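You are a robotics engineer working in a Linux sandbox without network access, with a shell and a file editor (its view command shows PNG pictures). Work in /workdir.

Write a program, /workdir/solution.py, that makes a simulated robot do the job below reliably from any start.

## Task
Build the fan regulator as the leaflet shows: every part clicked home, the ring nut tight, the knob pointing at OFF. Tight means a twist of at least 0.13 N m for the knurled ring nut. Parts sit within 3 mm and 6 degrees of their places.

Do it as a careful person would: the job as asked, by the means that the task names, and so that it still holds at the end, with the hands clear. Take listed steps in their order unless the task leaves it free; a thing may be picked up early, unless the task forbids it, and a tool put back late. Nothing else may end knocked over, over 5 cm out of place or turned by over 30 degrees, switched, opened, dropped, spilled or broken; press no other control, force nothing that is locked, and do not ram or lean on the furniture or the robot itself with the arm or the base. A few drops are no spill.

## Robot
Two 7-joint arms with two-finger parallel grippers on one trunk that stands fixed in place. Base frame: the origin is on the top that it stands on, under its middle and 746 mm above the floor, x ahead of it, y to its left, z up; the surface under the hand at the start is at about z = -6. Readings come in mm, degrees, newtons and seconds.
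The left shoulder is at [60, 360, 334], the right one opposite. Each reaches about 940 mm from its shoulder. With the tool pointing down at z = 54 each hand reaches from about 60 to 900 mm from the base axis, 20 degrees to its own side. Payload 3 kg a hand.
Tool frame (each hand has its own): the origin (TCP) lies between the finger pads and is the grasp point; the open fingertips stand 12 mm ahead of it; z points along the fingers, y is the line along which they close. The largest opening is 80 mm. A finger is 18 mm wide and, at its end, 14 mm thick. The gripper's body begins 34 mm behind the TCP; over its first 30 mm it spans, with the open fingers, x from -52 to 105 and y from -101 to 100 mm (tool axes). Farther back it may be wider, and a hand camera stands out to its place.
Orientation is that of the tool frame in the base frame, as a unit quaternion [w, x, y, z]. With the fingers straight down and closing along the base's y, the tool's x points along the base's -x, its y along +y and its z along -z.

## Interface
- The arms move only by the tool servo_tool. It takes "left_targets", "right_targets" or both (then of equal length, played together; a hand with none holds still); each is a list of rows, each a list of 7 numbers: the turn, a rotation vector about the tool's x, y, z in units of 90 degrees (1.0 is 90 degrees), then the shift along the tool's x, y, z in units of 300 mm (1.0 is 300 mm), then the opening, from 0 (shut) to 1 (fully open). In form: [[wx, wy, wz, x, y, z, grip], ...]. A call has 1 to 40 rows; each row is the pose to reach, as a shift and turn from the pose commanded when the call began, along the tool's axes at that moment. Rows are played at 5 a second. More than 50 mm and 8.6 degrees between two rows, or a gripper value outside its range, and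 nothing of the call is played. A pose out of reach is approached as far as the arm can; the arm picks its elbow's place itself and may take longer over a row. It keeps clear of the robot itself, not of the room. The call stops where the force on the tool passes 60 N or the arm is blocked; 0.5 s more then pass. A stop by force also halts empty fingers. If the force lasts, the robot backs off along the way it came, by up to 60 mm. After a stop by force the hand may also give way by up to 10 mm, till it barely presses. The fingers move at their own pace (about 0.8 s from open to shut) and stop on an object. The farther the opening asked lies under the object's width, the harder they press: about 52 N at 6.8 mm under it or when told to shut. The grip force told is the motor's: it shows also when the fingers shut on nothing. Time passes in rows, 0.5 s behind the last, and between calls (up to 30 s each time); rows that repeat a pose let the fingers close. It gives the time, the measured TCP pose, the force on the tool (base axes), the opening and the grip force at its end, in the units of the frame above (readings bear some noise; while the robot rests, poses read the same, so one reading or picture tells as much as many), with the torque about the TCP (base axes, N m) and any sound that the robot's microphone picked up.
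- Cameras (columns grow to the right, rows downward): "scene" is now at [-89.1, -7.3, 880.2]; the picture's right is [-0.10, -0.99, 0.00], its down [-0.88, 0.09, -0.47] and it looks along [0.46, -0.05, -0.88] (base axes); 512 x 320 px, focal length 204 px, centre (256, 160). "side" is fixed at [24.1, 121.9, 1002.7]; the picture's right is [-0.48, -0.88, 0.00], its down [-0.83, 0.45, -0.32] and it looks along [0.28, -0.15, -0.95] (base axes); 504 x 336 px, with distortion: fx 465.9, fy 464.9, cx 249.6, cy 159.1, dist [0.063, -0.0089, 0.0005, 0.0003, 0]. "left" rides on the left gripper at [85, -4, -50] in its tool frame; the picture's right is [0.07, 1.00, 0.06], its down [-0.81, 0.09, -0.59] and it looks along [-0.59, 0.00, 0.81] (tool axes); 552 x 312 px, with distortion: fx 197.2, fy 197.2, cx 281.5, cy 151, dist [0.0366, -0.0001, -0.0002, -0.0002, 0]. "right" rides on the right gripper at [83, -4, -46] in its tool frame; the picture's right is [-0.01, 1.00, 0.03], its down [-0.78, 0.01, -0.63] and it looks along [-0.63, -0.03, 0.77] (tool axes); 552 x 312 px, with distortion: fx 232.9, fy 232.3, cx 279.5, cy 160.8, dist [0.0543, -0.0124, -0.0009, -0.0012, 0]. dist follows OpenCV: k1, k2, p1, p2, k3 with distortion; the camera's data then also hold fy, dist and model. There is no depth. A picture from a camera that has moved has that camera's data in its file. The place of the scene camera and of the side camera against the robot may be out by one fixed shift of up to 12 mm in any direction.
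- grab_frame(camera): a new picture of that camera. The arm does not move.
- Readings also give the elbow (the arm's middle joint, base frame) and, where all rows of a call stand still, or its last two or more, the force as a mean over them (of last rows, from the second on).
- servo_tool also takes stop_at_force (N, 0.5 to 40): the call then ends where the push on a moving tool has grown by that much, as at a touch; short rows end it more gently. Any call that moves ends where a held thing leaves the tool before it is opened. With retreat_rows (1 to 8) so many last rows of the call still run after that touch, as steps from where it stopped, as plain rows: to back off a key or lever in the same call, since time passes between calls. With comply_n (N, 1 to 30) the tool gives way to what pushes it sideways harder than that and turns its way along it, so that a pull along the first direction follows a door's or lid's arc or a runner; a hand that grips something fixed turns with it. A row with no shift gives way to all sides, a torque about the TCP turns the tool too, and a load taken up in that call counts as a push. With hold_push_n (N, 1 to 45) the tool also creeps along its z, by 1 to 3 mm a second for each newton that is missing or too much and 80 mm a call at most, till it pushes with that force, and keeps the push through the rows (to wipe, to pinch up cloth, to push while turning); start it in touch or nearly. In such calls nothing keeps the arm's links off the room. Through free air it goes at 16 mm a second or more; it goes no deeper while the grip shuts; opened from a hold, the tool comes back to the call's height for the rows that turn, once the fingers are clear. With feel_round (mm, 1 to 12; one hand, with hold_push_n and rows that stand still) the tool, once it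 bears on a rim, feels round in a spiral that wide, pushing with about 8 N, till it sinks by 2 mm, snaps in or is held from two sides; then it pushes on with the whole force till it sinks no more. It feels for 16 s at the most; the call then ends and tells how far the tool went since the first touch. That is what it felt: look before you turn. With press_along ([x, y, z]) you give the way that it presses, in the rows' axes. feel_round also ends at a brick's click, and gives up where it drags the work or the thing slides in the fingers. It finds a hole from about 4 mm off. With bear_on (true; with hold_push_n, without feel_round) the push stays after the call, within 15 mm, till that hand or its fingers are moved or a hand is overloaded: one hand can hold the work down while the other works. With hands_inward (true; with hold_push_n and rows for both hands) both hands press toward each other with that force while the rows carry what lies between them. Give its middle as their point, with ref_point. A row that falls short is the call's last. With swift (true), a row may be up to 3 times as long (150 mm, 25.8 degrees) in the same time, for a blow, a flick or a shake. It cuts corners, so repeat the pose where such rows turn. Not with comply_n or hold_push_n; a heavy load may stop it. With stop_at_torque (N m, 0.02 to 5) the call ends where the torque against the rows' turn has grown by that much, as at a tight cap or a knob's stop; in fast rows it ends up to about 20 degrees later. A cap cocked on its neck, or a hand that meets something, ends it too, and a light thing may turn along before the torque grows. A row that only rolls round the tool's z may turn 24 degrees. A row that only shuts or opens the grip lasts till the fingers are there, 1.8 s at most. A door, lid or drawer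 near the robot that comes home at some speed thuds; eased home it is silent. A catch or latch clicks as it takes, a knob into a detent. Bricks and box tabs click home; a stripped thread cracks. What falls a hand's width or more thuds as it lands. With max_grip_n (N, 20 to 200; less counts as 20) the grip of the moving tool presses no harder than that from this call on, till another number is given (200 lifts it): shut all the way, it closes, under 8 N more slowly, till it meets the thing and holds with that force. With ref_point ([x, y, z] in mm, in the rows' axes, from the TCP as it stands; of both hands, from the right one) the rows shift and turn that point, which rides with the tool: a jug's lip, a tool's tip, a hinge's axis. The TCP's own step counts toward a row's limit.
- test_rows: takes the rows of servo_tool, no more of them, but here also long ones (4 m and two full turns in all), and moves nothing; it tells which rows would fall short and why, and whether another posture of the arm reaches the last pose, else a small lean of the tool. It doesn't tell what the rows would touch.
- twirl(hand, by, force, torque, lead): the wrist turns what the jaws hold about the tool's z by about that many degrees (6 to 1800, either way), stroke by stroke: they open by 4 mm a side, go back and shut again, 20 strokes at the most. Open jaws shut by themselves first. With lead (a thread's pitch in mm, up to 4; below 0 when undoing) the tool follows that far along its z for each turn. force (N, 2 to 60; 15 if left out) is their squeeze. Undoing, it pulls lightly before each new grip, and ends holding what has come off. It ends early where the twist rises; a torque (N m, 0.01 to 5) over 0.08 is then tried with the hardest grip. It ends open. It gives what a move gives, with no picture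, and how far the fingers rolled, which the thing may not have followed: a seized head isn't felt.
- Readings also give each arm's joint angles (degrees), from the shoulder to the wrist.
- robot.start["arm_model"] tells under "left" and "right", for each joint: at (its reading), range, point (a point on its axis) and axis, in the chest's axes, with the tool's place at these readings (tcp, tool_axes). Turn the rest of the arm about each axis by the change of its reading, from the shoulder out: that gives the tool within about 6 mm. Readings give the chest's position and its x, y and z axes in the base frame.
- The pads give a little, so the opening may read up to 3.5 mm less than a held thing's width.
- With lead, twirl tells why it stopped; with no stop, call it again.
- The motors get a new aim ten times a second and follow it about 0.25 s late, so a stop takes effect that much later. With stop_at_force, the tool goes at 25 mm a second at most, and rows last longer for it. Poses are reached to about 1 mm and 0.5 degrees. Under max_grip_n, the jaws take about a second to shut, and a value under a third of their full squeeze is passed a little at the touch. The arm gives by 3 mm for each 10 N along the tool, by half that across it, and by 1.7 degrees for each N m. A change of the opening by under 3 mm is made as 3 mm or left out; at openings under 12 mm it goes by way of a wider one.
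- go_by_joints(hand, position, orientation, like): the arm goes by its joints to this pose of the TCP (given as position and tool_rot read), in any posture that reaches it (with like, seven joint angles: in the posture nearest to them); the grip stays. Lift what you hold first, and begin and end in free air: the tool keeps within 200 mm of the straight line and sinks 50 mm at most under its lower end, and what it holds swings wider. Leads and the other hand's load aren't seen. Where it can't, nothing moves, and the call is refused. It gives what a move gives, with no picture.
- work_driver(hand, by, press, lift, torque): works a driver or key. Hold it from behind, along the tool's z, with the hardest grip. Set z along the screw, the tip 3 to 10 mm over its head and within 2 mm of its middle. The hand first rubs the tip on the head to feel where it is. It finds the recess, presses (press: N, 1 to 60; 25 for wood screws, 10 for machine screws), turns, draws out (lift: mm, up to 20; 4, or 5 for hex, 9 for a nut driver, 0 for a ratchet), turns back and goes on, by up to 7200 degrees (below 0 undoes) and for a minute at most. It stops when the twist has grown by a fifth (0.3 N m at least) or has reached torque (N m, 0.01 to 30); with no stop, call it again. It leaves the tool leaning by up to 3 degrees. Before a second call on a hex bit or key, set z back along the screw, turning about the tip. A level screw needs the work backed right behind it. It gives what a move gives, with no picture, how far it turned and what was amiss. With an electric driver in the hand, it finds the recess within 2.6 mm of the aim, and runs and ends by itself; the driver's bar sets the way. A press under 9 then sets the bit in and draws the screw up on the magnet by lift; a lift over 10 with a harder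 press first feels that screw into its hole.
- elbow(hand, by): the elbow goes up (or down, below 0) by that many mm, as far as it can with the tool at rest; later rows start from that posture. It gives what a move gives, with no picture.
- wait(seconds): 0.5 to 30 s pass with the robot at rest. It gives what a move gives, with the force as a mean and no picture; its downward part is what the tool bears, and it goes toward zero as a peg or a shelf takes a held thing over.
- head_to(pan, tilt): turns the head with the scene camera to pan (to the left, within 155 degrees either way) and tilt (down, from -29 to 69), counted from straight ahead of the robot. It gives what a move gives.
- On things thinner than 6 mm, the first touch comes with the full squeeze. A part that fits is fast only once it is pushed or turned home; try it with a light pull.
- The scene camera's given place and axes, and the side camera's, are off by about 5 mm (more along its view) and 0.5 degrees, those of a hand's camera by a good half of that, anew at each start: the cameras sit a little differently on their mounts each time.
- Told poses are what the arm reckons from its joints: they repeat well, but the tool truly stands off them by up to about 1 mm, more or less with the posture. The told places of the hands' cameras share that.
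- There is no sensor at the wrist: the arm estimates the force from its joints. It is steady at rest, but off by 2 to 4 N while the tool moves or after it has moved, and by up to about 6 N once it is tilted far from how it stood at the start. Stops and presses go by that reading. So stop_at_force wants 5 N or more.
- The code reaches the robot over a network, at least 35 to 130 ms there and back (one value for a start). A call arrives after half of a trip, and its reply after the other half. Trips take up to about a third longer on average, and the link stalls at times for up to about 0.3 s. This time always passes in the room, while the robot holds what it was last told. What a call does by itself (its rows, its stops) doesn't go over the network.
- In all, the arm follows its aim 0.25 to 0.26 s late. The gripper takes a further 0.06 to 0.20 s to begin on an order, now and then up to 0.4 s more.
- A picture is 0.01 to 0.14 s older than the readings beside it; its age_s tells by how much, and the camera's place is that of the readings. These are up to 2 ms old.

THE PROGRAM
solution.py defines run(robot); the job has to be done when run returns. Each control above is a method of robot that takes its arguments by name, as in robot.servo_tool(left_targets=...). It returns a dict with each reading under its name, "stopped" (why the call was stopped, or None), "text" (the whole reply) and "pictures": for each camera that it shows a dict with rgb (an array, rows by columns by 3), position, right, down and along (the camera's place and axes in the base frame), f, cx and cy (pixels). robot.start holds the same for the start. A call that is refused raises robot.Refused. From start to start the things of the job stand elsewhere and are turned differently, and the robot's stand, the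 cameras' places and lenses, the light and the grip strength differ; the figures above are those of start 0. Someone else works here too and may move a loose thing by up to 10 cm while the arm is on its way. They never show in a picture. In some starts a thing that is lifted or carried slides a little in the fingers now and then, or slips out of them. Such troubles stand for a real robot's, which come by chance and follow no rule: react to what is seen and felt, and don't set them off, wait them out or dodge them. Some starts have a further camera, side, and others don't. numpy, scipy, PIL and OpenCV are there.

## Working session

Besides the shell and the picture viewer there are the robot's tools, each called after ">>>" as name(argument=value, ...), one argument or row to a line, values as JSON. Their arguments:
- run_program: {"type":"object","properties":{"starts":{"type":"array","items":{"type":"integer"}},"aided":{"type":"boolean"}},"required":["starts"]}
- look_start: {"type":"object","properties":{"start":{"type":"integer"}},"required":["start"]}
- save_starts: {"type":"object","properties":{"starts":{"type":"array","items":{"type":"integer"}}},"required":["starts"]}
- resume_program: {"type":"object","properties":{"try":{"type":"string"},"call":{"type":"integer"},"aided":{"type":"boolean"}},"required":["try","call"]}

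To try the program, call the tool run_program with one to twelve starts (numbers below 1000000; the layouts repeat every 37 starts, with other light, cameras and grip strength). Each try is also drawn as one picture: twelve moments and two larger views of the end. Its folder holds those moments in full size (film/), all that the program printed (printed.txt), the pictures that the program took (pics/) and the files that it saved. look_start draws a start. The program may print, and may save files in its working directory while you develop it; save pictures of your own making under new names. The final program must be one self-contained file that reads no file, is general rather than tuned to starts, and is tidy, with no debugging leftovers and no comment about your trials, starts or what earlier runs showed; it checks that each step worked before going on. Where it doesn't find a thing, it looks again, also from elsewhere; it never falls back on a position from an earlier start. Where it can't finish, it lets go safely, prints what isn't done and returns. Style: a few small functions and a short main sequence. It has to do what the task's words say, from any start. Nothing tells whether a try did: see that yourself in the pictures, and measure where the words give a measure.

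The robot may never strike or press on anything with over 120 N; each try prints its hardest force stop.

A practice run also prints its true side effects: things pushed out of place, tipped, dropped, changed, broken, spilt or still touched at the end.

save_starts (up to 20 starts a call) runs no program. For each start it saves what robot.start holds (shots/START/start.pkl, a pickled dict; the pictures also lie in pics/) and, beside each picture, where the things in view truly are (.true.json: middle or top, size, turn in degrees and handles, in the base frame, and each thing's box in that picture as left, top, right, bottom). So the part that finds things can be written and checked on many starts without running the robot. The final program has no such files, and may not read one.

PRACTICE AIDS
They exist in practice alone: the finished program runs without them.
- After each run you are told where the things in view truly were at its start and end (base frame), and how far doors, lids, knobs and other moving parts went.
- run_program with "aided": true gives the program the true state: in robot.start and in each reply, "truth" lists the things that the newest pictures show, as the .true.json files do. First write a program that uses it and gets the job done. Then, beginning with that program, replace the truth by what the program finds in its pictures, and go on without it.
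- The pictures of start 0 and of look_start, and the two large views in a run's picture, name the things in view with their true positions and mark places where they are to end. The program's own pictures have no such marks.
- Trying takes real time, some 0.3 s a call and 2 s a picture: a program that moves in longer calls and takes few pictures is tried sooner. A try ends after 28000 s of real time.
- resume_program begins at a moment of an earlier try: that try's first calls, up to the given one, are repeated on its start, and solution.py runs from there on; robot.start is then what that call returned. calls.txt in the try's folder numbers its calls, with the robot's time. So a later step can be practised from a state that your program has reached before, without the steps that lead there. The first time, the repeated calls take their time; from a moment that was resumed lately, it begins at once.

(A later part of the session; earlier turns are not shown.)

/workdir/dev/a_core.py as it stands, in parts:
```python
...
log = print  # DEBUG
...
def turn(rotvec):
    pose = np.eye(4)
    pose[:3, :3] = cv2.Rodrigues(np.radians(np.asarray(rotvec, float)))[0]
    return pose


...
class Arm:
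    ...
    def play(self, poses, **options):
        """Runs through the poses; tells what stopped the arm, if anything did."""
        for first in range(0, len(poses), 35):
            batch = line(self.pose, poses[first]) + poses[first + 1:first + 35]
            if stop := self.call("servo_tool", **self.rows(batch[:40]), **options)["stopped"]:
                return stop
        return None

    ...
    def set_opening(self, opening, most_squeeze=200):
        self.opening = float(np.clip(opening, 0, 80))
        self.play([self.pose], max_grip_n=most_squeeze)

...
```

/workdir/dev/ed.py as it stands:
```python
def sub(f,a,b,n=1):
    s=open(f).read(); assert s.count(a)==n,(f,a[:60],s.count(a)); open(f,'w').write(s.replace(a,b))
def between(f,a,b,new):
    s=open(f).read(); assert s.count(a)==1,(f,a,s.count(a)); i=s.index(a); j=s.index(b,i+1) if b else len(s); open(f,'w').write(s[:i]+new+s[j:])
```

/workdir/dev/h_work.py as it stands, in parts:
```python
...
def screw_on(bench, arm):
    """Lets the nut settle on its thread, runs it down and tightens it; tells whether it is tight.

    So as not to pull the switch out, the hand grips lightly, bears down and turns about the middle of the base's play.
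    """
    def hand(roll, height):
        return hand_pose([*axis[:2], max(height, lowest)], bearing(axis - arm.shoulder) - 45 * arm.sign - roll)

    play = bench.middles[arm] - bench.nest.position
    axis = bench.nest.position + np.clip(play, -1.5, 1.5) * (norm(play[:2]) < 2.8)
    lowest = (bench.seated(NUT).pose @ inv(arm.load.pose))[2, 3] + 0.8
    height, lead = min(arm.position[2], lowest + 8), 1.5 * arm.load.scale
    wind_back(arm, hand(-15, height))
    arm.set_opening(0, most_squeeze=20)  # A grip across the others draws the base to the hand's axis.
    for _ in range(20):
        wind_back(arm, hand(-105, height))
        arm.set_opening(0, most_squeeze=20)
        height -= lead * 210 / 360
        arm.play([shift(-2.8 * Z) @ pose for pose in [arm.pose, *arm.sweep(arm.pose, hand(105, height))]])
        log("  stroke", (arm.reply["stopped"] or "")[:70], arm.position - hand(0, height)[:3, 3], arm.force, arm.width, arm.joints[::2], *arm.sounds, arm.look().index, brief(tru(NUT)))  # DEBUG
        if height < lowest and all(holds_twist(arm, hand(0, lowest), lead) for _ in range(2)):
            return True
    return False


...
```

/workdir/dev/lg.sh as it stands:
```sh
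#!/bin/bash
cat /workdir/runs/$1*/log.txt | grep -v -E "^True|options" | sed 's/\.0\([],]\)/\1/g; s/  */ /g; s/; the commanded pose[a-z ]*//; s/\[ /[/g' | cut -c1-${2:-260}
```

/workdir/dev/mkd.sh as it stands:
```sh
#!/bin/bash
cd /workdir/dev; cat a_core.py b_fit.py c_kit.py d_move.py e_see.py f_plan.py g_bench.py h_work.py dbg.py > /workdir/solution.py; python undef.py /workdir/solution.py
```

```bash
cd /workdir/dev && cat ../runs/060_start1037/log.txt | sed -n '/^ring nut/,/^knob/p' | grep -E "stroke|twirl|press|inspect|touch" | sed 's/\.0\([],]\)/\1/g; s/  */ /g; s/\[ /[/g' | cut -c1-130; cat > e61.py <<'EOF'
from ed import *
sub('h_work.py','''    arm.set_opening(0, most_squeeze=20)  # A grip across the others draws the base to the hand's axis.
''','''    arm.set_opening(0, most_squeeze=20)
    arm.play([arm.pose @ turn(angle * Z) for angle in range(1, 31)])  # Slowly, or the thread catches with a jolt.
    log("  stroke slow", *arm.sounds)  # DEBUG
''')
EOF
python e61.py; ./mkd.sh; ./lg.sh 060_start1033 200 | sed -n '/^dial plate/,/^ring nut/p; /^knob/,$p' | grep -vE " short |ELBOW|stroke"
```

```text
 touch [-0. -0.1 13.5] [-1. -0.6 1.9] 165 @[358.3 -89.7 52.9] tilt 0
 stroke [0.8 0.13 -0.07] [-3.4 2.1 6.5] 20.8 [13. 40.8 -40.9 -122.1] 166 None
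 stroke [0.5 -0.67 -0.44] [-0.9 2. 6.6] 19.7 [12.5 41.4 -42.5 -121.1] 167 None
 stroke [0.1 -0.37 -0.42] [-1.9 1.8 13.6] 20.8 [11.3 42.5 -43.2 -120.8] 168 None
 stroke [0. -0.37 -0.39] [-1.1 5.3 16. ] 20.8 [11. 42.8 -43.7 -120.4] pop 169 None
 stroke [0.7 -0.67 -0.26] [-2. 1.6 15.6] 19.7 [10.7 43. -44. -120. ] pop snap 170 None
 stroke [-0.2 -0.47 -0.04] [-1.9 1.6 8. ] 21.0 [10.8 42.9 -44.5 -119.5] pop snap 171 None
 stroke [0.1 -0.17 -0.41] [-5.1 3.1 7.2] 19.7 [10.9 42.9 -44.8 -119.4] pop snap 172 None
 stroke [0.6 -0.47 0.12] [1.7 -2.7 7.4] 20.8 [10.2 43.5 -45.2 -119.4] pop snap 173 None
 stroke [0.4 -0.27 -0.06] [-1. 1. 12.] 21.0 [10.2 43.3 -45.8 -118.5] pop snap 174 None
 stroke [-0.8 0.43 -0.39] [-1.6 -0.6 6.5] 20.6 [10. 43.7 -45.7 -119. ] pop snap 175 None
 twirl 22.0 t rose to the torque asked for [0.4 0.43 -0.09] [1. -1. 0.7] 31.0 pop snap 176 None
 twirl 22.0 t rose to the torque asked for [0.5 -0.07 -0.19] [0.4 -0.6 1.5] 30.8 pop snap 177 None
 inspect 178 q0.86/0.86 [0.2 -0.3 0.3] [0.1 -0.4 1. ] pop snap @[357.9 -90.1 53.3] tilt 0
 press 82.9/8 82.4/50 82.4/54 NO CLICK
 press 62.1/6 62.0/18 62.0/22 NO CLICK
unused __getattr__
unused os
dial plate t1252 call 844
 locate ['r150', 'r152'] q0.70 a0.80 @[402.6 -170.2 22.9] tilt 0
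 picked right tilt 0->-0 cost -7.6 FINAL w 49.0/50.3 t1278 call 860
 stopped stopped in row 12 (right hand): the held thing left the tool[393.8 44.7 91.5] [49.1 20.4 1.2 132.2 -0.9 27.7 -107.4]
 FAILED the part slipped out t1282 call 863
 host 3 q0.74/0.74 [-0.2 -0.2] [-0.]
 locate ['r153', 'r155'] q0.29 a-1.00 @[369.2 102.7 46.5] tilt 0
 untwist right [60. -16. -35. 69. -11. 124. 20.] 
 stock knob [0.7, 0.03, 0.03, 0.05] @[263.7 58. 18.5] tilt 0
 stock dial plate [0.22] @[400.6 36.9 34.5] tilt 57
 stock ring nut [0.72, 0.19, 0.04, 0.05] @[246.6 -177.9 13.7] tilt 0
 locate ['l164', 'l166'] q0.69 a0.52 @[401.9 36.3 32.8] tilt 58
 picked left tilt 0->50 cost -3.5 w 49.2/50.2 t1354 call 923
 stopped stopped in row 35 (left hand): the held thing left the tool[301.3 -59.1 120.4] [18.9 22.5 27.5 130.8 47.9 55.4 38.5]
 FAILED the part slipped out t1365 call 927 thud
 host 3 q0.85/0.85 [0.2 -0. ] [-0.]
 locate ['l167', 'l169'] q0.31 a-1.00 @[368.8 102.4 46.8] tilt 0
 stock knob [0.78, 0.15, 0.12] @[264. 57.8 18.8] tilt 0
 stock dial plate [0.89] @[298. -59.8 12.4] tilt 0
 stock ring nut [0.23, 0.63, 0.02, 0.05] @[246.5 -177.5 14.1] tilt 0
 locate ['r178', 'r180'] q0.85 a0.82 @[298.1 -59.9 11.7] tilt 0
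 picked right tilt 0->0 cost -7.6 FINAL w 49.0/50.3 t1441 call 985
 load 181 q0.59/0.59 [-0.07 0.02 0.58] [0.1 0.3 0. ] @[369.2 103.3 84.1] tilt 0
 host 1 q0.85/0.85 [-0.3 -0. ] [0.]
 touch [-0.4 0.3 -0. ] [1. 0.2 1.7] thud 182 @[369.2 103.6 48.6] tilt 0
 press 59.8/6 59.8/18 59.7/23 thud
 host 3 q0.74/0.74 [0.1 0.2] [-0.1]
 inspect 183 q0.69/0.69 [-0.4 0.4 -1. ] [2.4 0.4 -0.2] thud @[368.9 104.3 47.5] tilt 2
 FITTED seated
ring nut t1475 call 1010
knob t1800 call 1174
 locate ['l206', 'l208'] q0.57 a0.95 @[264.1 57.3 18.9] tilt 0
 picked left tilt 0->-0 cost -7.6 FINAL w 26.5/27.9 t1831 call 1188
 load 209 q0.64/0.64 [-0.24 0.01 0.52] [0. 1.2 -1.1] @[370.4 102.4 89.9] tilt 1
 host 1 q0.97/0.97 [0.6 -0.1] [0.1]
 touch [0.2 0.3 11.2] [-0.3 -1.6 2.3] 210 @[369.7 102.2 68.3] tilt 0
 touch [0.1 0.1 11.3] [-0.9 -0.5 -0.2] 211 @[369.7 102.2 68.3] tilt 0
 touch [1.2 0.6 11.2] [-0.4 -1.3 0.7] 212 @[369.7 102.2 68.3] tilt 0
 touch [-0.4 0.4 11.1] [-0.1 -1.7 2. ] 213 @[369.7 102.2 68.3] tilt 0
 touch [0.5 0.8 0.2] [0. -0.5 0.4] snap 214 @[369.7 102.2 68.3] tilt 0
 press snap
 host 3 q0.92/0.92 [0.7 -0.3] [0.2]
 inspect 215 q0.48/0.54 [0. 0.1 -0.5] [-0. 0. 14.9] snap @[370.4 102. 67.8] tilt 0
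 NOT FITTED UNSEATED
 locate ['l218', 'l220'] q0.55 a0.37 @[370.5 102. 68. ] tilt 0
 picked left tilt 0->0 cost -7.6 FINAL w 26.0/27.9 t1894 call 1241
 press snap
 host 3 q0.93/0.93 [-0.4 0.3] [-0.8]
 inspect 221 q0.59/0.60 [-0.1 0.1 -0.5] [-0. 0. -0.2] snap @[370. 102.2 67.8] tilt 0
 FITTED seated
real 1756 cpu 152 pics 224
```

```bash
cd /workdir/dev && sed -i 's/shift(-2.8 \* Z) @ pose for/shift(-1.5 * Z) @ pose for/' h_work.py && ./mkd.sh
```

```text
unused __getattr__
unused os
```

>>> run_program(
  starts=[1026,1033,6,1037,1044,1046,1048,1038,1039,1040,1041,1042],
)

```text
start 1026: the program ran to its end; ended at 2245 s after 1452 calls; force stops 1, the hardest at 63 N; side effects: none; picture: runs/066_start1026/film.png
truly, at the start (base frame, mm): dial plate middle [409.0, -103.0, 21.0], turned -158.0 degrees; circuit board middle [384.0, 363.0, 22.0], turned -85.0 degrees; rotary switch middle [264.0, 519.0, 9.0], turned 92.0 degrees; large capacitor middle [248.0, 417.0, 13.0], turned 7.0 degrees; medium capacitor middle [285.0, 380.0, 12.0], turned 160.0 degrees; small capacitor middle [329.0, 253.0, 11.0], turned 179.0 degrees; ceramic resistor middle [237.0, 2.0, 12.0], turned -155.0 degrees; terminal block middle [250.0, 167.0, 12.0], turned -47.0 degrees; regulator cover middle [374.0, -4.0, 24.0], turned 80.0 degrees; knurled ring nut middle [278.0, -124.0, 11.0], turned -154.0 degrees; regulator knob middle [193.0, 120.0, 5.0], turned -11.0 degrees; fan regulator leaflet middle [599.0, 198.0, 129.0], turned -91.0 degrees; regulator base middle [354.0, 162.0, 17.0], turned -88.0 degrees; regulator kit board middle [345.0, 162.0, 8.0], turned -88.0 degrees; yellow link lead middle [267.0, 686.0, -2.0]; yellow link plug middle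 [177.0, 645.0, 1.0], turned 95.0 degrees
truly, at the end (base frame, mm): dial plate middle [355.0, 163.0, 46.0], turned -88.0 degrees; circuit board middle [355.0, 163.0, 22.0], turned -88.0 degrees; rotary switch middle [355.0, 163.0, 45.0], turned -88.0 degrees; large capacitor middle [354.0, 189.0, 30.0], turned -88.0 degrees; medium capacitor middle [353.0, 205.0, 29.0], turned -87.0 degrees; small capacitor middle [356.0, 141.0, 28.0], turned -88.0 degrees; ceramic resistor middle [357.0, 129.0, 29.0], turned 92.0 degrees; terminal block middle [357.0, 116.0, 29.0], turned -87.0 degrees; regulator cover middle [355.0, 163.0, 32.0], turned -88.0 degrees; knurled ring nut middle [355.0, 163.0, 52.0], turned -31.0 degrees; regulator knob middle [355.0, 163.0, 66.0], turned -86.0 degrees
Looking again: the part did not come up with the hand.
Looking again: the medium capacitor does not go into its seat.

start 1033: the program ran to its end; ended at 1495 s after 931 calls; force stops 1, the hardest at 60 N; side effects: none; picture: runs/066_start1033/film.png
truly, at the start (base frame, mm): dial plate middle [402.0, -171.0, 24.0], turned -180.0 degrees; circuit board middle [419.0, 306.0, 25.0], turned -94.0 degrees; rotary switch middle [278.0, 149.0, 23.0], turned -62.0 degrees; large capacitor middle [454.0, 389.0, 16.0], turned -17.0 degrees; medium capacitor middle [337.0, 241.0, 15.0], turned -20.0 degrees; small capacitor middle [309.0, 342.0, 14.0], turned -118.0 degrees; ceramic resistor middle [201.0, 16.0, 4.0], turned -120.0 degrees; terminal block middle [445.0, -215.0, 15.0], turned -110.0 degrees; regulator cover middle [310.0, -97.0, 27.0], turned 165.0 degrees; knurled ring nut middle [247.0, -178.0, 14.0], turned 74.0 degrees; regulator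 knob middle [264.0, 57.0, 19.0], turned -174.0 degrees; fan regulator leaflet middle [613.0, 34.0, 132.0], turned -94.0 degrees; regulator base middle [370.0, 103.0, 20.0], turned -93.0 degrees; regulator kit board middle [360.0, 103.0, 11.0], turned -93.0 degrees; yellow link lead middle [395.0, 636.0, 1.0]
truly, at the end (base frame, mm): dial plate middle [370.0, 103.0, 49.0], turned -92.0 degrees; circuit board middle [370.0, 103.0, 25.0], turned -93.0 degrees; rotary switch middle [370.0, 103.0, 48.0], turned 86.0 degrees; large capacitor middle [372.0, 128.0, 33.0], turned 87.0 degrees; medium capacitor middle [373.0, 145.0, 32.0], turned 86.0 degrees; small capacitor middle [369.0, 80.0, 31.0], turned 88.0 degrees; ceramic resistor middle [369.0, 69.0, 31.0], turned -93.0 degrees; terminal block middle [368.0, 56.0, 31.0], turned 87.0 degrees; regulator cover middle [370.0, 103.0, 34.0], turned -93.0 degrees; knurled ring nut middle [370.0, 103.0, 55.0], turned -71.0 degrees; regulator knob middle [370.0, 103.0, 68.0], turned -94.0 degrees

start 6: the program ran to its end; ended at 1992 s after 1258 calls; force stops 2, the hardest at 62 N; side effects: none; picture: runs/066_start6/film.png
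truly, at the start (base frame, mm): dial plate middle [362.0, -90.0, 19.0], turned -165.0 degrees; circuit board middle [347.0, 386.0, 20.0], turned -72.0 degrees; rotary switch middle [238.0, 340.0, 18.0], turned 46.0 degrees; large capacitor middle [351.0, 501.0, 11.0], turned 39.0 degrees; medium capacitor middle [373.0, 270.0, 10.0], turned 173.0 degrees; small capacitor middle [378.0, 303.0, 9.0], turned -112.0 degrees; ceramic resistor middle [192.0, 11.0, 10.0], turned 173.0 degrees; regulator cover middle [361.0, 60.0, 22.0], turned 4.0 degrees; knurled ring nut middle [177.0, -98.0, -2.0], turned -88.0 degrees; regulator knob middle [149.0, 36.0, 3.0], turned 165.0 degrees; fan regulator leaflet middle [557.0, 176.0, 127.0], turned -91.0 degrees; regulator base middle [309.0, 181.0, 15.0], turned -89.0 degrees
truly, at the end (base frame, mm): dial plate middle [310.0, 183.0, 44.0], turned -89.0 degrees; circuit board middle [310.0, 183.0, 20.0], turned -89.0 degrees; rotary switch middle [310.0, 183.0, 43.0], turned -90.0 degrees; large capacitor middle [310.0, 208.0, 28.0], turned 91.0 degrees; medium capacitor middle [309.0, 225.0, 27.0], turned 91.0 degrees; small capacitor middle [311.0, 160.0, 26.0], turned 91.0 degrees; ceramic resistor middle [311.0, 148.0, 26.0], turned -89.0 degrees; regulator cover middle [310.0, 183.0, 29.0], turned -89.0 degrees; knurled ring nut middle [310.0, 183.0, 50.0], turned -103.0 degrees; regulator knob middle [310.0, 183.0, 63.0], turned -89.0 degrees
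Looking again: the terminal block is not where it seemed to be.

start 1037: the program ran to its end; ended at 1780 s after 1075 calls; force stops 1, the hardest at 62 N; side effects: none; picture: runs/066_start1037/film.png
truly, at the start (base frame, mm): dial plate middle [440.0, -347.0, 22.0], turned -172.0 degrees; circuit board middle [367.0, 117.0, 23.0], turned -84.0 degrees; rotary switch middle [184.0, 208.0, 21.0], turned -165.0 degrees; large capacitor middle [230.0, 46.0, 15.0], turned -132.0 degrees; medium capacitor middle [364.0, 19.0, 14.0], turned -154.0 degrees; small capacitor middle [406.0, -34.0, 13.0], turned 18.0 degrees; ceramic resistor middle [243.0, -81.0, 13.0], turned -38.0 degrees; terminal block middle [246.0, -211.0, 14.0], turned -170.0 degrees; regulator cover middle [471.0, -205.0, 25.0], turned 74.0 degrees; knurled ring nut middle [301.0, -372.0, 12.0], turned 68.0 degrees; regulator knob middle [302.0, -244.0, 17.0], turned -66.0 degrees; fan regulator leaflet middle [612.0, -84.0, 130.0], turned -84.0 degrees; regulator base middle [358.0, -90.0, 18.0], turned -83.0 degrees; regulator kit board middle [348.0, -91.0, 9.0], turned -83.0 degrees; yellow link plug middle [258.0, -578.0, 2.0], turned 79.0 degrees; yellow link lead middle [331.0, -615.0, 0.0]
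truly, at the end (base frame, mm): dial plate middle [359.0, -91.0, 48.0], turned -83.0 degrees; circuit board middle [359.0, -90.0, 23.0], turned -83.0 degrees; rotary switch middle [359.0, -90.0, 46.0], turned 97.0 degrees; large capacitor middle [356.0, -65.0, 31.0], turned 97.0 degrees; medium capacitor middle [354.0, -48.0, 30.0], turned -83.0 degrees; small capacitor middle [362.0, -113.0, 29.0], turned 97.0 degrees; ceramic resistor middle [363.0, -125.0, 30.0], turned 97.0 degrees; terminal block middle [365.0, -137.0, 30.0], turned 96.0 degrees; regulator cover middle [359.0, -90.0, 33.0], turned -83.0 degrees; knurled ring nut middle [359.0, -90.0, 54.0], turned 119.0 degrees; regulator knob middle [359.0, -90.0, 67.0], turned -84.0 degrees
Looking again: the hand met something on its way down.
Looking again: the part slipped out.

start 1044: the program ran to its end; ended at 1929 s after 1114 calls; force stops 0; side effects: none; picture: runs/066_start1044/film.png
truly, at the start (base frame, mm): dial plate middle [316.0, -251.0, 16.0], turned -165.0 degrees; circuit board middle [409.0, 209.0, 17.0], turned 108.0 degrees; rotary switch middle [261.0, 28.0, 15.0], turned 114.0 degrees; large capacitor middle [256.0, 98.0, 8.0], turned 105.0 degrees; medium capacitor middle [361.0, 103.0, 7.0], turned -163.0 degrees; small capacitor middle [252.0, -249.0, 6.0], turned 41.0 degrees; ceramic resistor middle [188.0, 93.0, -5.0], turned -85.0 degrees; terminal block middle [451.0, 140.0, 7.0], turned 4.0 degrees; regulator cover middle [338.0, -134.0, 19.0], turned -165.0 degrees; knurled ring nut middle [107.0, -251.0, -6.0], turned -89.0 degrees; regulator knob middle [151.0, -17.0, -1.0], turned 71.0 degrees; fan regulator leaflet middle [573.0,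 -46.0, 123.0], turned -106.0 degrees; regulator base middle [328.0, 22.0, 12.0], turned -102.0 degrees; regulator kit board middle [319.0, 24.0, 2.0], turned -102.0 degrees
truly, at the end (base frame, mm): dial plate middle [328.0, 22.0, 42.0], turned -102.0 degrees; circuit board middle [328.0, 22.0, 17.0], turned -102.0 degrees; rotary switch middle [328.0, 22.0, 40.0], turned -102.0 degrees; large capacitor middle [334.0, 47.0, 25.0], turned -102.0 degrees; medium capacitor middle [337.0, 64.0, 24.0], turned -101.0 degrees; small capacitor middle [324.0, -1.0, 23.0], turned -102.0 degrees; ceramic resistor middle [321.0, -13.0, 23.0], turned -102.0 degrees; terminal block middle [318.0, -25.0, 23.0], turned 78.0 degrees; regulator cover middle [328.0, 22.0, 27.0], turned -102.0 degrees; knurled ring nut middle [328.0, 22.0, 47.0], turned -178.0 degrees; regulator knob middle [328.0, 22.0, 61.0], turned -100.0 degrees
Looking again: the part can't be carried there.

start 1046: the program ran to its end; ended at 2160 s after 1322 calls; force stops 0; side effects: none; picture: runs/066_start1046/film.png
truly, at the start (base frame, mm): dial plate middle [413.0, -269.0, 19.0], turned 18.0 degrees; circuit board middle [353.0, 221.0, 20.0], turned -96.0 degrees; rotary switch middle [269.0, 294.0, 18.0], turned -19.0 degrees; large capacitor middle [272.0, 254.0, 12.0], turned -153.0 degrees; medium capacitor middle [267.0, -2.0, 11.0], turned 116.0 degrees; small capacitor middle [217.0, -1.0, 10.0], turned -138.0 degrees; ceramic resistor middle [180.0, -91.0, -2.0], turned -38.0 degrees; terminal block middle [380.0, 119.0, 11.0], turned 173.0 degrees; regulator cover middle [345.0, -139.0, 23.0], turned 104.0 degrees; knurled ring nut middle [200.0, -295.0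, -3.0], turned 130.0 degrees; regulator knob middle [199.0, -175.0, 3.0], turned -9.0 degrees; fan regulator leaflet middle [564.0, 84.0, 126.0], turned -83.0 degrees; yellow link plug middle [304.0, -471.0, -1.0], turned 59.0 degrees; regulator base middle [332.0, 5.0, 16.0], turned -84.0 degrees; yellow link lead middle [367.0, -550.0, -4.0]; regulator kit board middle [322.0, 5.0, 6.0], turned -84.0 degrees
truly, at the end (base frame, mm): dial plate middle [332.0, 6.0, 46.0], turned -84.0 degrees; circuit board middle [332.0, 6.0, 21.0], turned -85.0 degrees; rotary switch middle [332.0, 6.0, 45.0], turned -85.0 degrees; large capacitor middle [330.0, 32.0, 29.0], turned 96.0 degrees; medium capacitor middle [328.0, 50.0, 28.0], turned 94.0 degrees; small capacitor middle [334.0, -18.0, 27.0], turned 95.0 degrees; ceramic resistor middle [336.0, -30.0, 28.0], turned -85.0 degrees; terminal block middle [337.0, -43.0, 28.0], turned -85.0 degrees; regulator cover middle [332.0, 6.0, 31.0], turned -85.0 degrees; knurled ring nut middle [332.0, 6.0, 52.0], turned -161.0 degrees; regulator knob middle [332.0, 6.0, 67.0], turned -85.0 degrees
Looking again: the part slipped out.
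Looking again: the part slipped out.
Looking again: the part slipped out.
Looking again: the part slipped out.

start 1048: the program ran to its end; ended at 1773 s after 1123 calls; force stops 0; side effects: none; picture: runs/066_start1048/film.png
truly, at the start (base frame, mm): dial plate middle [327.0, -275.0, 17.0], turned -169.0 degrees; circuit board middle [430.0, 211.0, 18.0], turned -119.0 degrees; rotary switch middle [400.0, 339.0, 16.0], turned 123.0 degrees; large capacitor middle [348.0, 277.0, 9.0], turned 146.0 degrees; medium capacitor middle [352.0, 146.0, 8.0], turned -66.0 degrees; small capacitor middle [255.0, -108.0, 7.0], turned -79.0 degrees; ceramic resistor middle [251.0, -61.0, 8.0], turned 2.0 degrees; terminal block middle [249.0, -315.0, 8.0], turned -114.0 degrees; regulator cover middle [337.0, -144.0, 20.0], turned -131.0 degrees; knurled ring nut middle [206.0, -256.0, 7.0], turned 172.0 degrees; regulator knob middle [166.0, -126.0, 6.0], turned -134.0 degrees; fan regulator leaflet middle [585.0, -100.0, 124.0], turned -103.0 degrees; regulator base middle [345.0, 9.0, 13.0], turned -103.0 degrees; regulator kit board middle [335.0, 11.0, 3.0], turned -103.0 degrees; yellow link lead middle [419.0, 515.0, -6.0]
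truly, at the end (base frame, mm): dial plate middle [344.0, 9.0, 44.0], turned -104.0 degrees; circuit board middle [345.0, 8.0, 18.0], turned -103.0 degrees; rotary switch middle [345.0, 8.0, 42.0], turned -103.0 degrees; large capacitor middle [351.0, 34.0, 27.0], turned -104.0 degrees; medium capacitor middle [355.0, 51.0, 26.0], turned 77.0 degrees; small capacitor middle [339.0, -14.0, 25.0], turned 77.0 degrees; ceramic resistor middle [336.0, -26.0, 25.0], turned -103.0 degrees; terminal block middle [333.0, -39.0, 25.0], turned 76.0 degrees; regulator cover middle [345.0, 8.0, 28.0], turned -103.0 degrees; knurled ring nut middle [345.0, 8.0, 50.0], turned -78.0 degrees; regulator knob middle [345.0, 8.0, 64.0], turned -104.0 degrees
Looking again: the large capacitor is not where it seemed to be.

start 1038: the program ran to its end; ended at 1476 s after 895 calls; force stops 0; side effects: none; picture: runs/066_start1038/film.png
truly, at the start (base frame, mm): dial plate middle [401.0, -207.0, 21.0], turned -174.0 degrees; circuit board middle [368.0, 279.0, 22.0], turned -85.0 degrees; rotary switch middle [303.0, 334.0, 20.0], turned 99.0 degrees; large capacitor middle [265.0, 148.0, 13.0], turned 51.0 degrees; medium capacitor middle [234.0, -181.0, 12.0], turned -172.0 degrees; small capacitor middle [462.0, 282.0, 0.0], turned -47.0 degrees; ceramic resistor middle [474.0, -160.0, 0.0], turned 179.0 degrees; terminal block middle [358.0, 182.0, 12.0], turned 67.0 degrees; regulator cover middle [349.0, -91.0, 24.0], turned -75.0 degrees; knurled ring nut middle [250.0, -262.0, 11.0], turned -122.0 degrees; regulator knob middle [254.0, 43.0, 16.0], turned 130.0 degrees; fan regulator leaflet middle [600.0, 127.0, 128.0], turned -90.0 degrees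; regulator base middle [341.0, 69.0, 17.0], turned -88.0 degrees; regulator kit board middle [331.0, 69.0, 7.0], turned -88.0 degrees; yellow link lead middle [281.0, -473.0, -2.0]; yellow link plug middle [200.0, -449.0, 1.0], turned 88.0 degrees
truly, at the end (base frame, mm): dial plate middle [341.0, 69.0, 47.0], turned -87.0 degrees; circuit board middle [341.0, 69.0, 22.0], turned -88.0 degrees; rotary switch middle [341.0, 69.0, 46.0], turned -88.0 degrees; large capacitor middle [341.0, 95.0, 30.0], turned 92.0 degrees; medium capacitor middle [340.0, 113.0, 29.0], turned -88.0 degrees; small capacitor middle [342.0, 46.0, 29.0], turned -88.0 degrees; ceramic resistor middle [342.0, 34.0, 29.0], turned 92.0 degrees; terminal block middle [343.0, 20.0, 29.0], turned -88.0 degrees; regulator cover middle [341.0, 69.0, 32.0], turned -88.0 degrees; knurled ring nut middle [341.0, 69.0, 53.0], turned 91.0 degrees; regulator knob middle [341.0, 69.0, 67.0], turned -88.0 degrees

start 1039: the program ran to its end; ended at 1679 s after 1015 calls; force stops 0; side effects: none; picture: runs/066_start1039/film.png
truly, at the start (base frame, mm): dial plate middle [369.0, -245.0, 20.0], turned 9.0 degrees; circuit board middle [407.0, 241.0, 21.0], turned -96.0 degrees; rotary switch middle [268.0, 202.0, 19.0], turned -10.0 degrees; large capacitor middle [242.0, 366.0, 7.0], turned 174.0 degrees; medium capacitor middle [499.0, 211.0, 0.0], turned -159.0 degrees; small capacitor middle [350.0, 276.0, 10.0], turned 64.0 degrees; ceramic resistor middle [413.0, -288.0, 11.0], turned 89.0 degrees; terminal block middle [196.0, 24.0, 0.0], turned 25.0 degrees; regulator cover middle [446.0, -89.0, 23.0], turned -77.0 degrees; knurled ring nut middle [221.0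, -271.0, 10.0], turned -21.0 degrees; regulator knob middle [192.0, -125.0, 10.0], turned 111.0 degrees; fan regulator leaflet middle [615.0, 12.0, 127.0], turned -97.0 degrees; regulator base middle [352.0, 38.0, 16.0], turned -96.0 degrees; regulator kit board middle [342.0, 39.0, 7.0], turned -96.0 degrees; yellow link plug middle [230.0, -470.0, 0.0], turned 38.0 degrees
truly, at the end (base frame, mm): dial plate middle [352.0, 38.0, 46.0], turned -94.0 degrees; circuit board middle [352.0, 37.0, 21.0], turned -96.0 degrees; rotary switch middle [352.0, 37.0, 45.0], turned 83.0 degrees; large capacitor middle [355.0, 63.0, 30.0], turned -96.0 degrees; medium capacitor middle [357.0, 81.0, 29.0], turned 84.0 degrees; small capacitor middle [350.0, 14.0, 28.0], turned 84.0 degrees; ceramic resistor middle [349.0, 2.0, 28.0], turned -96.0 degrees; terminal block middle [347.0, -11.0, 28.0], turned 84.0 degrees; regulator cover middle [352.0, 37.0, 31.0], turned -96.0 degrees; knurled ring nut middle [352.0, 37.0, 52.0], turned 69.0 degrees; regulator knob middle [352.0, 37.0, 66.0], turned -96.0 degrees

start 1040: the program ran to its end; ended at 1796 s after 1050 calls; force stops 0; side effects: none; picture: runs/066_start1040/film.png
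truly, at the start (base frame, mm): dial plate middle [330.0, -228.0, 18.0], turned 159.0 degrees; circuit board middle [411.0, 231.0, 19.0], turned 98.0 degrees; rotary switch middle [272.0, 229.0, 17.0], turned 121.0 degrees; large capacitor middle [379.0, 344.0, 11.0], turned -56.0 degrees; medium capacitor middle [325.0, 236.0, 10.0], turned -47.0 degrees; small capacitor middle [275.0, 63.0, 9.0], turned -19.0 degrees; ceramic resistor middle [145.0, -119.0, -2.0], turned 15.0 degrees; terminal block middle [202.0, 89.0, -2.0], turned -146.0 degrees; regulator cover middle [355.0, -124.0, 21.0], turned 66.0 degrees; knurled ring nut middle [177.0, -321.0, -3.0], turned 21.0 degrees; regulator knob middle [182.0, 3.0, 2.0], turned -88.0 degrees; fan regulator leaflet middle [567.0, -41.0, 126.0], turned -98.0 degrees; regulator base middle [333.0, 40.0, 14.0], turned -101.0 degrees; yellow link lead middle [380.0, 576.0, -4.0]; regulator kit board middle [324.0, 42.0, 5.0], turned -101.0 degrees
truly, at the end (base frame, mm): dial plate middle [334.0, 40.0, 43.0], turned -101.0 degrees; circuit board middle [334.0, 41.0, 19.0], turned -101.0 degrees; rotary switch middle [334.0, 41.0, 42.0], turned 79.0 degrees; large capacitor middle [339.0, 65.0, 27.0], turned -101.0 degrees; medium capacitor middle [342.0, 82.0, 26.0], turned 78.0 degrees; small capacitor middle [329.0, 19.0, 25.0], turned -102.0 degrees; ceramic resistor middle [327.0, 7.0, 26.0], turned 79.0 degrees; terminal block middle [325.0, -5.0, 26.0], turned -102.0 degrees; regulator cover middle [334.0, 41.0, 29.0], turned -101.0 degrees; knurled ring nut middle [334.0, 41.0, 49.0], turned -85.0 degrees; regulator knob middle [334.0, 41.0, 63.0], turned -100.0 degrees
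Looking again: the hand met something on its way down.

start 1041: the program ran to its end; ended at 1435 s after 871 calls; force stops 0; side effects: none; picture: runs/066_start1041/film.png
truly, at the start (base frame, mm): dial plate middle [361.0, -286.0, 20.0], turned 155.0 degrees; circuit board middle [424.0, 197.0, 20.0], turned 53.0 degrees; rotary switch middle [390.0, 297.0, 19.0], turned -36.0 degrees; large capacitor middle [457.0, 287.0, 12.0], turned 127.0 degrees; medium capacitor middle [286.0, 34.0, 11.0], turned 106.0 degrees; small capacitor middle [473.0, 73.0, 10.0], turned 63.0 degrees; ceramic resistor middle [338.0, -334.0, 10.0], turned -121.0 degrees; terminal block middle [435.0, -10.0, 11.0], turned -134.0 degrees; regulator cover middle [368.0, -146.0, 23.0], turned 4.0 degrees; knurled ring nut middle [243.0, -227.0, 9.0], turned -22.0 degrees; regulator knob middle [184.0, -81.0, 3.0], turned -75.0 degrees; fan regulator leaflet middle [594.0, -31.0, 126.0], turned -95.0 degrees; regulator base middle [358.0, -5.0, 16.0], turned -98.0 degrees; regulator kit board middle [348.0, -3.0, 6.0], turned -98.0 degrees
truly, at the end (base frame, mm): dial plate middle [359.0, -5.0, 46.0], turned -98.0 degrees; circuit board middle [359.0, -5.0, 21.0], turned -99.0 degrees; rotary switch middle [359.0, -5.0, 45.0], turned 81.0 degrees; large capacitor middle [363.0, 21.0, 29.0], turned 81.0 degrees; medium capacitor middle [365.0, 39.0, 28.0], turned 82.0 degrees; small capacitor middle [355.0, -29.0, 27.0], turned 81.0 degrees; ceramic resistor middle [353.0, -41.0, 28.0], turned -98.0 degrees; terminal block middle [351.0, -54.0, 28.0], turned 82.0 degrees; regulator cover middle [359.0, -5.0, 31.0], turned -98.0 degrees; knurled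 ring nut middle [359.0, -5.0, 52.0], turned -44.0 degrees; regulator knob middle [359.0, -5.0, 67.0], turned -98.0 degrees

start 1042: the program ran to its end; ended at 1500 s after 933 calls; force stops 0; side effects: none; picture: runs/066_start1042/film.png
truly, at the start (base frame, mm): dial plate middle [362.0, -90.0, 19.0], turned -165.0 degrees; circuit board middle [347.0, 386.0, 20.0], turned -72.0 degrees; rotary switch middle [238.0, 340.0, 18.0], turned 46.0 degrees; large capacitor middle [351.0, 501.0, 11.0], turned 39.0 degrees; medium capacitor middle [373.0, 270.0, 10.0], turned 173.0 degrees; small capacitor middle [378.0, 303.0, 9.0], turned -112.0 degrees; ceramic resistor middle [192.0, 11.0, 10.0], turned 173.0 degrees; terminal block middle [156.0, 167.0, -1.0], turned 53.0 degrees; regulator cover middle [361.0, 60.0, 22.0], turned 4.0 degrees; knurled ring nut middle [176.0, -98.0, -2.0], turned -91.0 degrees; regulator knob middle [149.0, 36.0, 3.0], turned 165.0 degrees; fan regulator leaflet middle [557.0, 176.0, 127.0], turned -91.0 degrees; regulator base middle [309.0, 181.0, 15.0], turned -89.0 degrees; regulator kit board middle [300.0, 181.0, 6.0], turned -89.0 degrees
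truly, at the end (base frame, mm): dial plate middle [309.0, 182.0, 44.0], turned -89.0 degrees; circuit board middle [310.0, 182.0, 20.0], turned -89.0 degrees; rotary switch middle [310.0, 182.0, 43.0], turned -89.0 degrees; large capacitor middle [309.0, 207.0, 28.0], turned -89.0 degrees; medium capacitor middle [309.0, 224.0, 27.0], turned 91.0 degrees; small capacitor middle [310.0, 160.0, 26.0], turned 91.0 degrees; ceramic resistor middle [310.0, 148.0, 26.0], turned 91.0 degrees; terminal block middle [310.0, 135.0, 26.0], turned 91.0 degrees; regulator cover middle [310.0, 182.0, 29.0], turned -89.0 degrees; knurled ring nut middle [310.0, 182.0, 50.0], turned -94.0 degrees; regulator knob middle [310.0, 182.0, 63.0], turned -89.0 degrees
```

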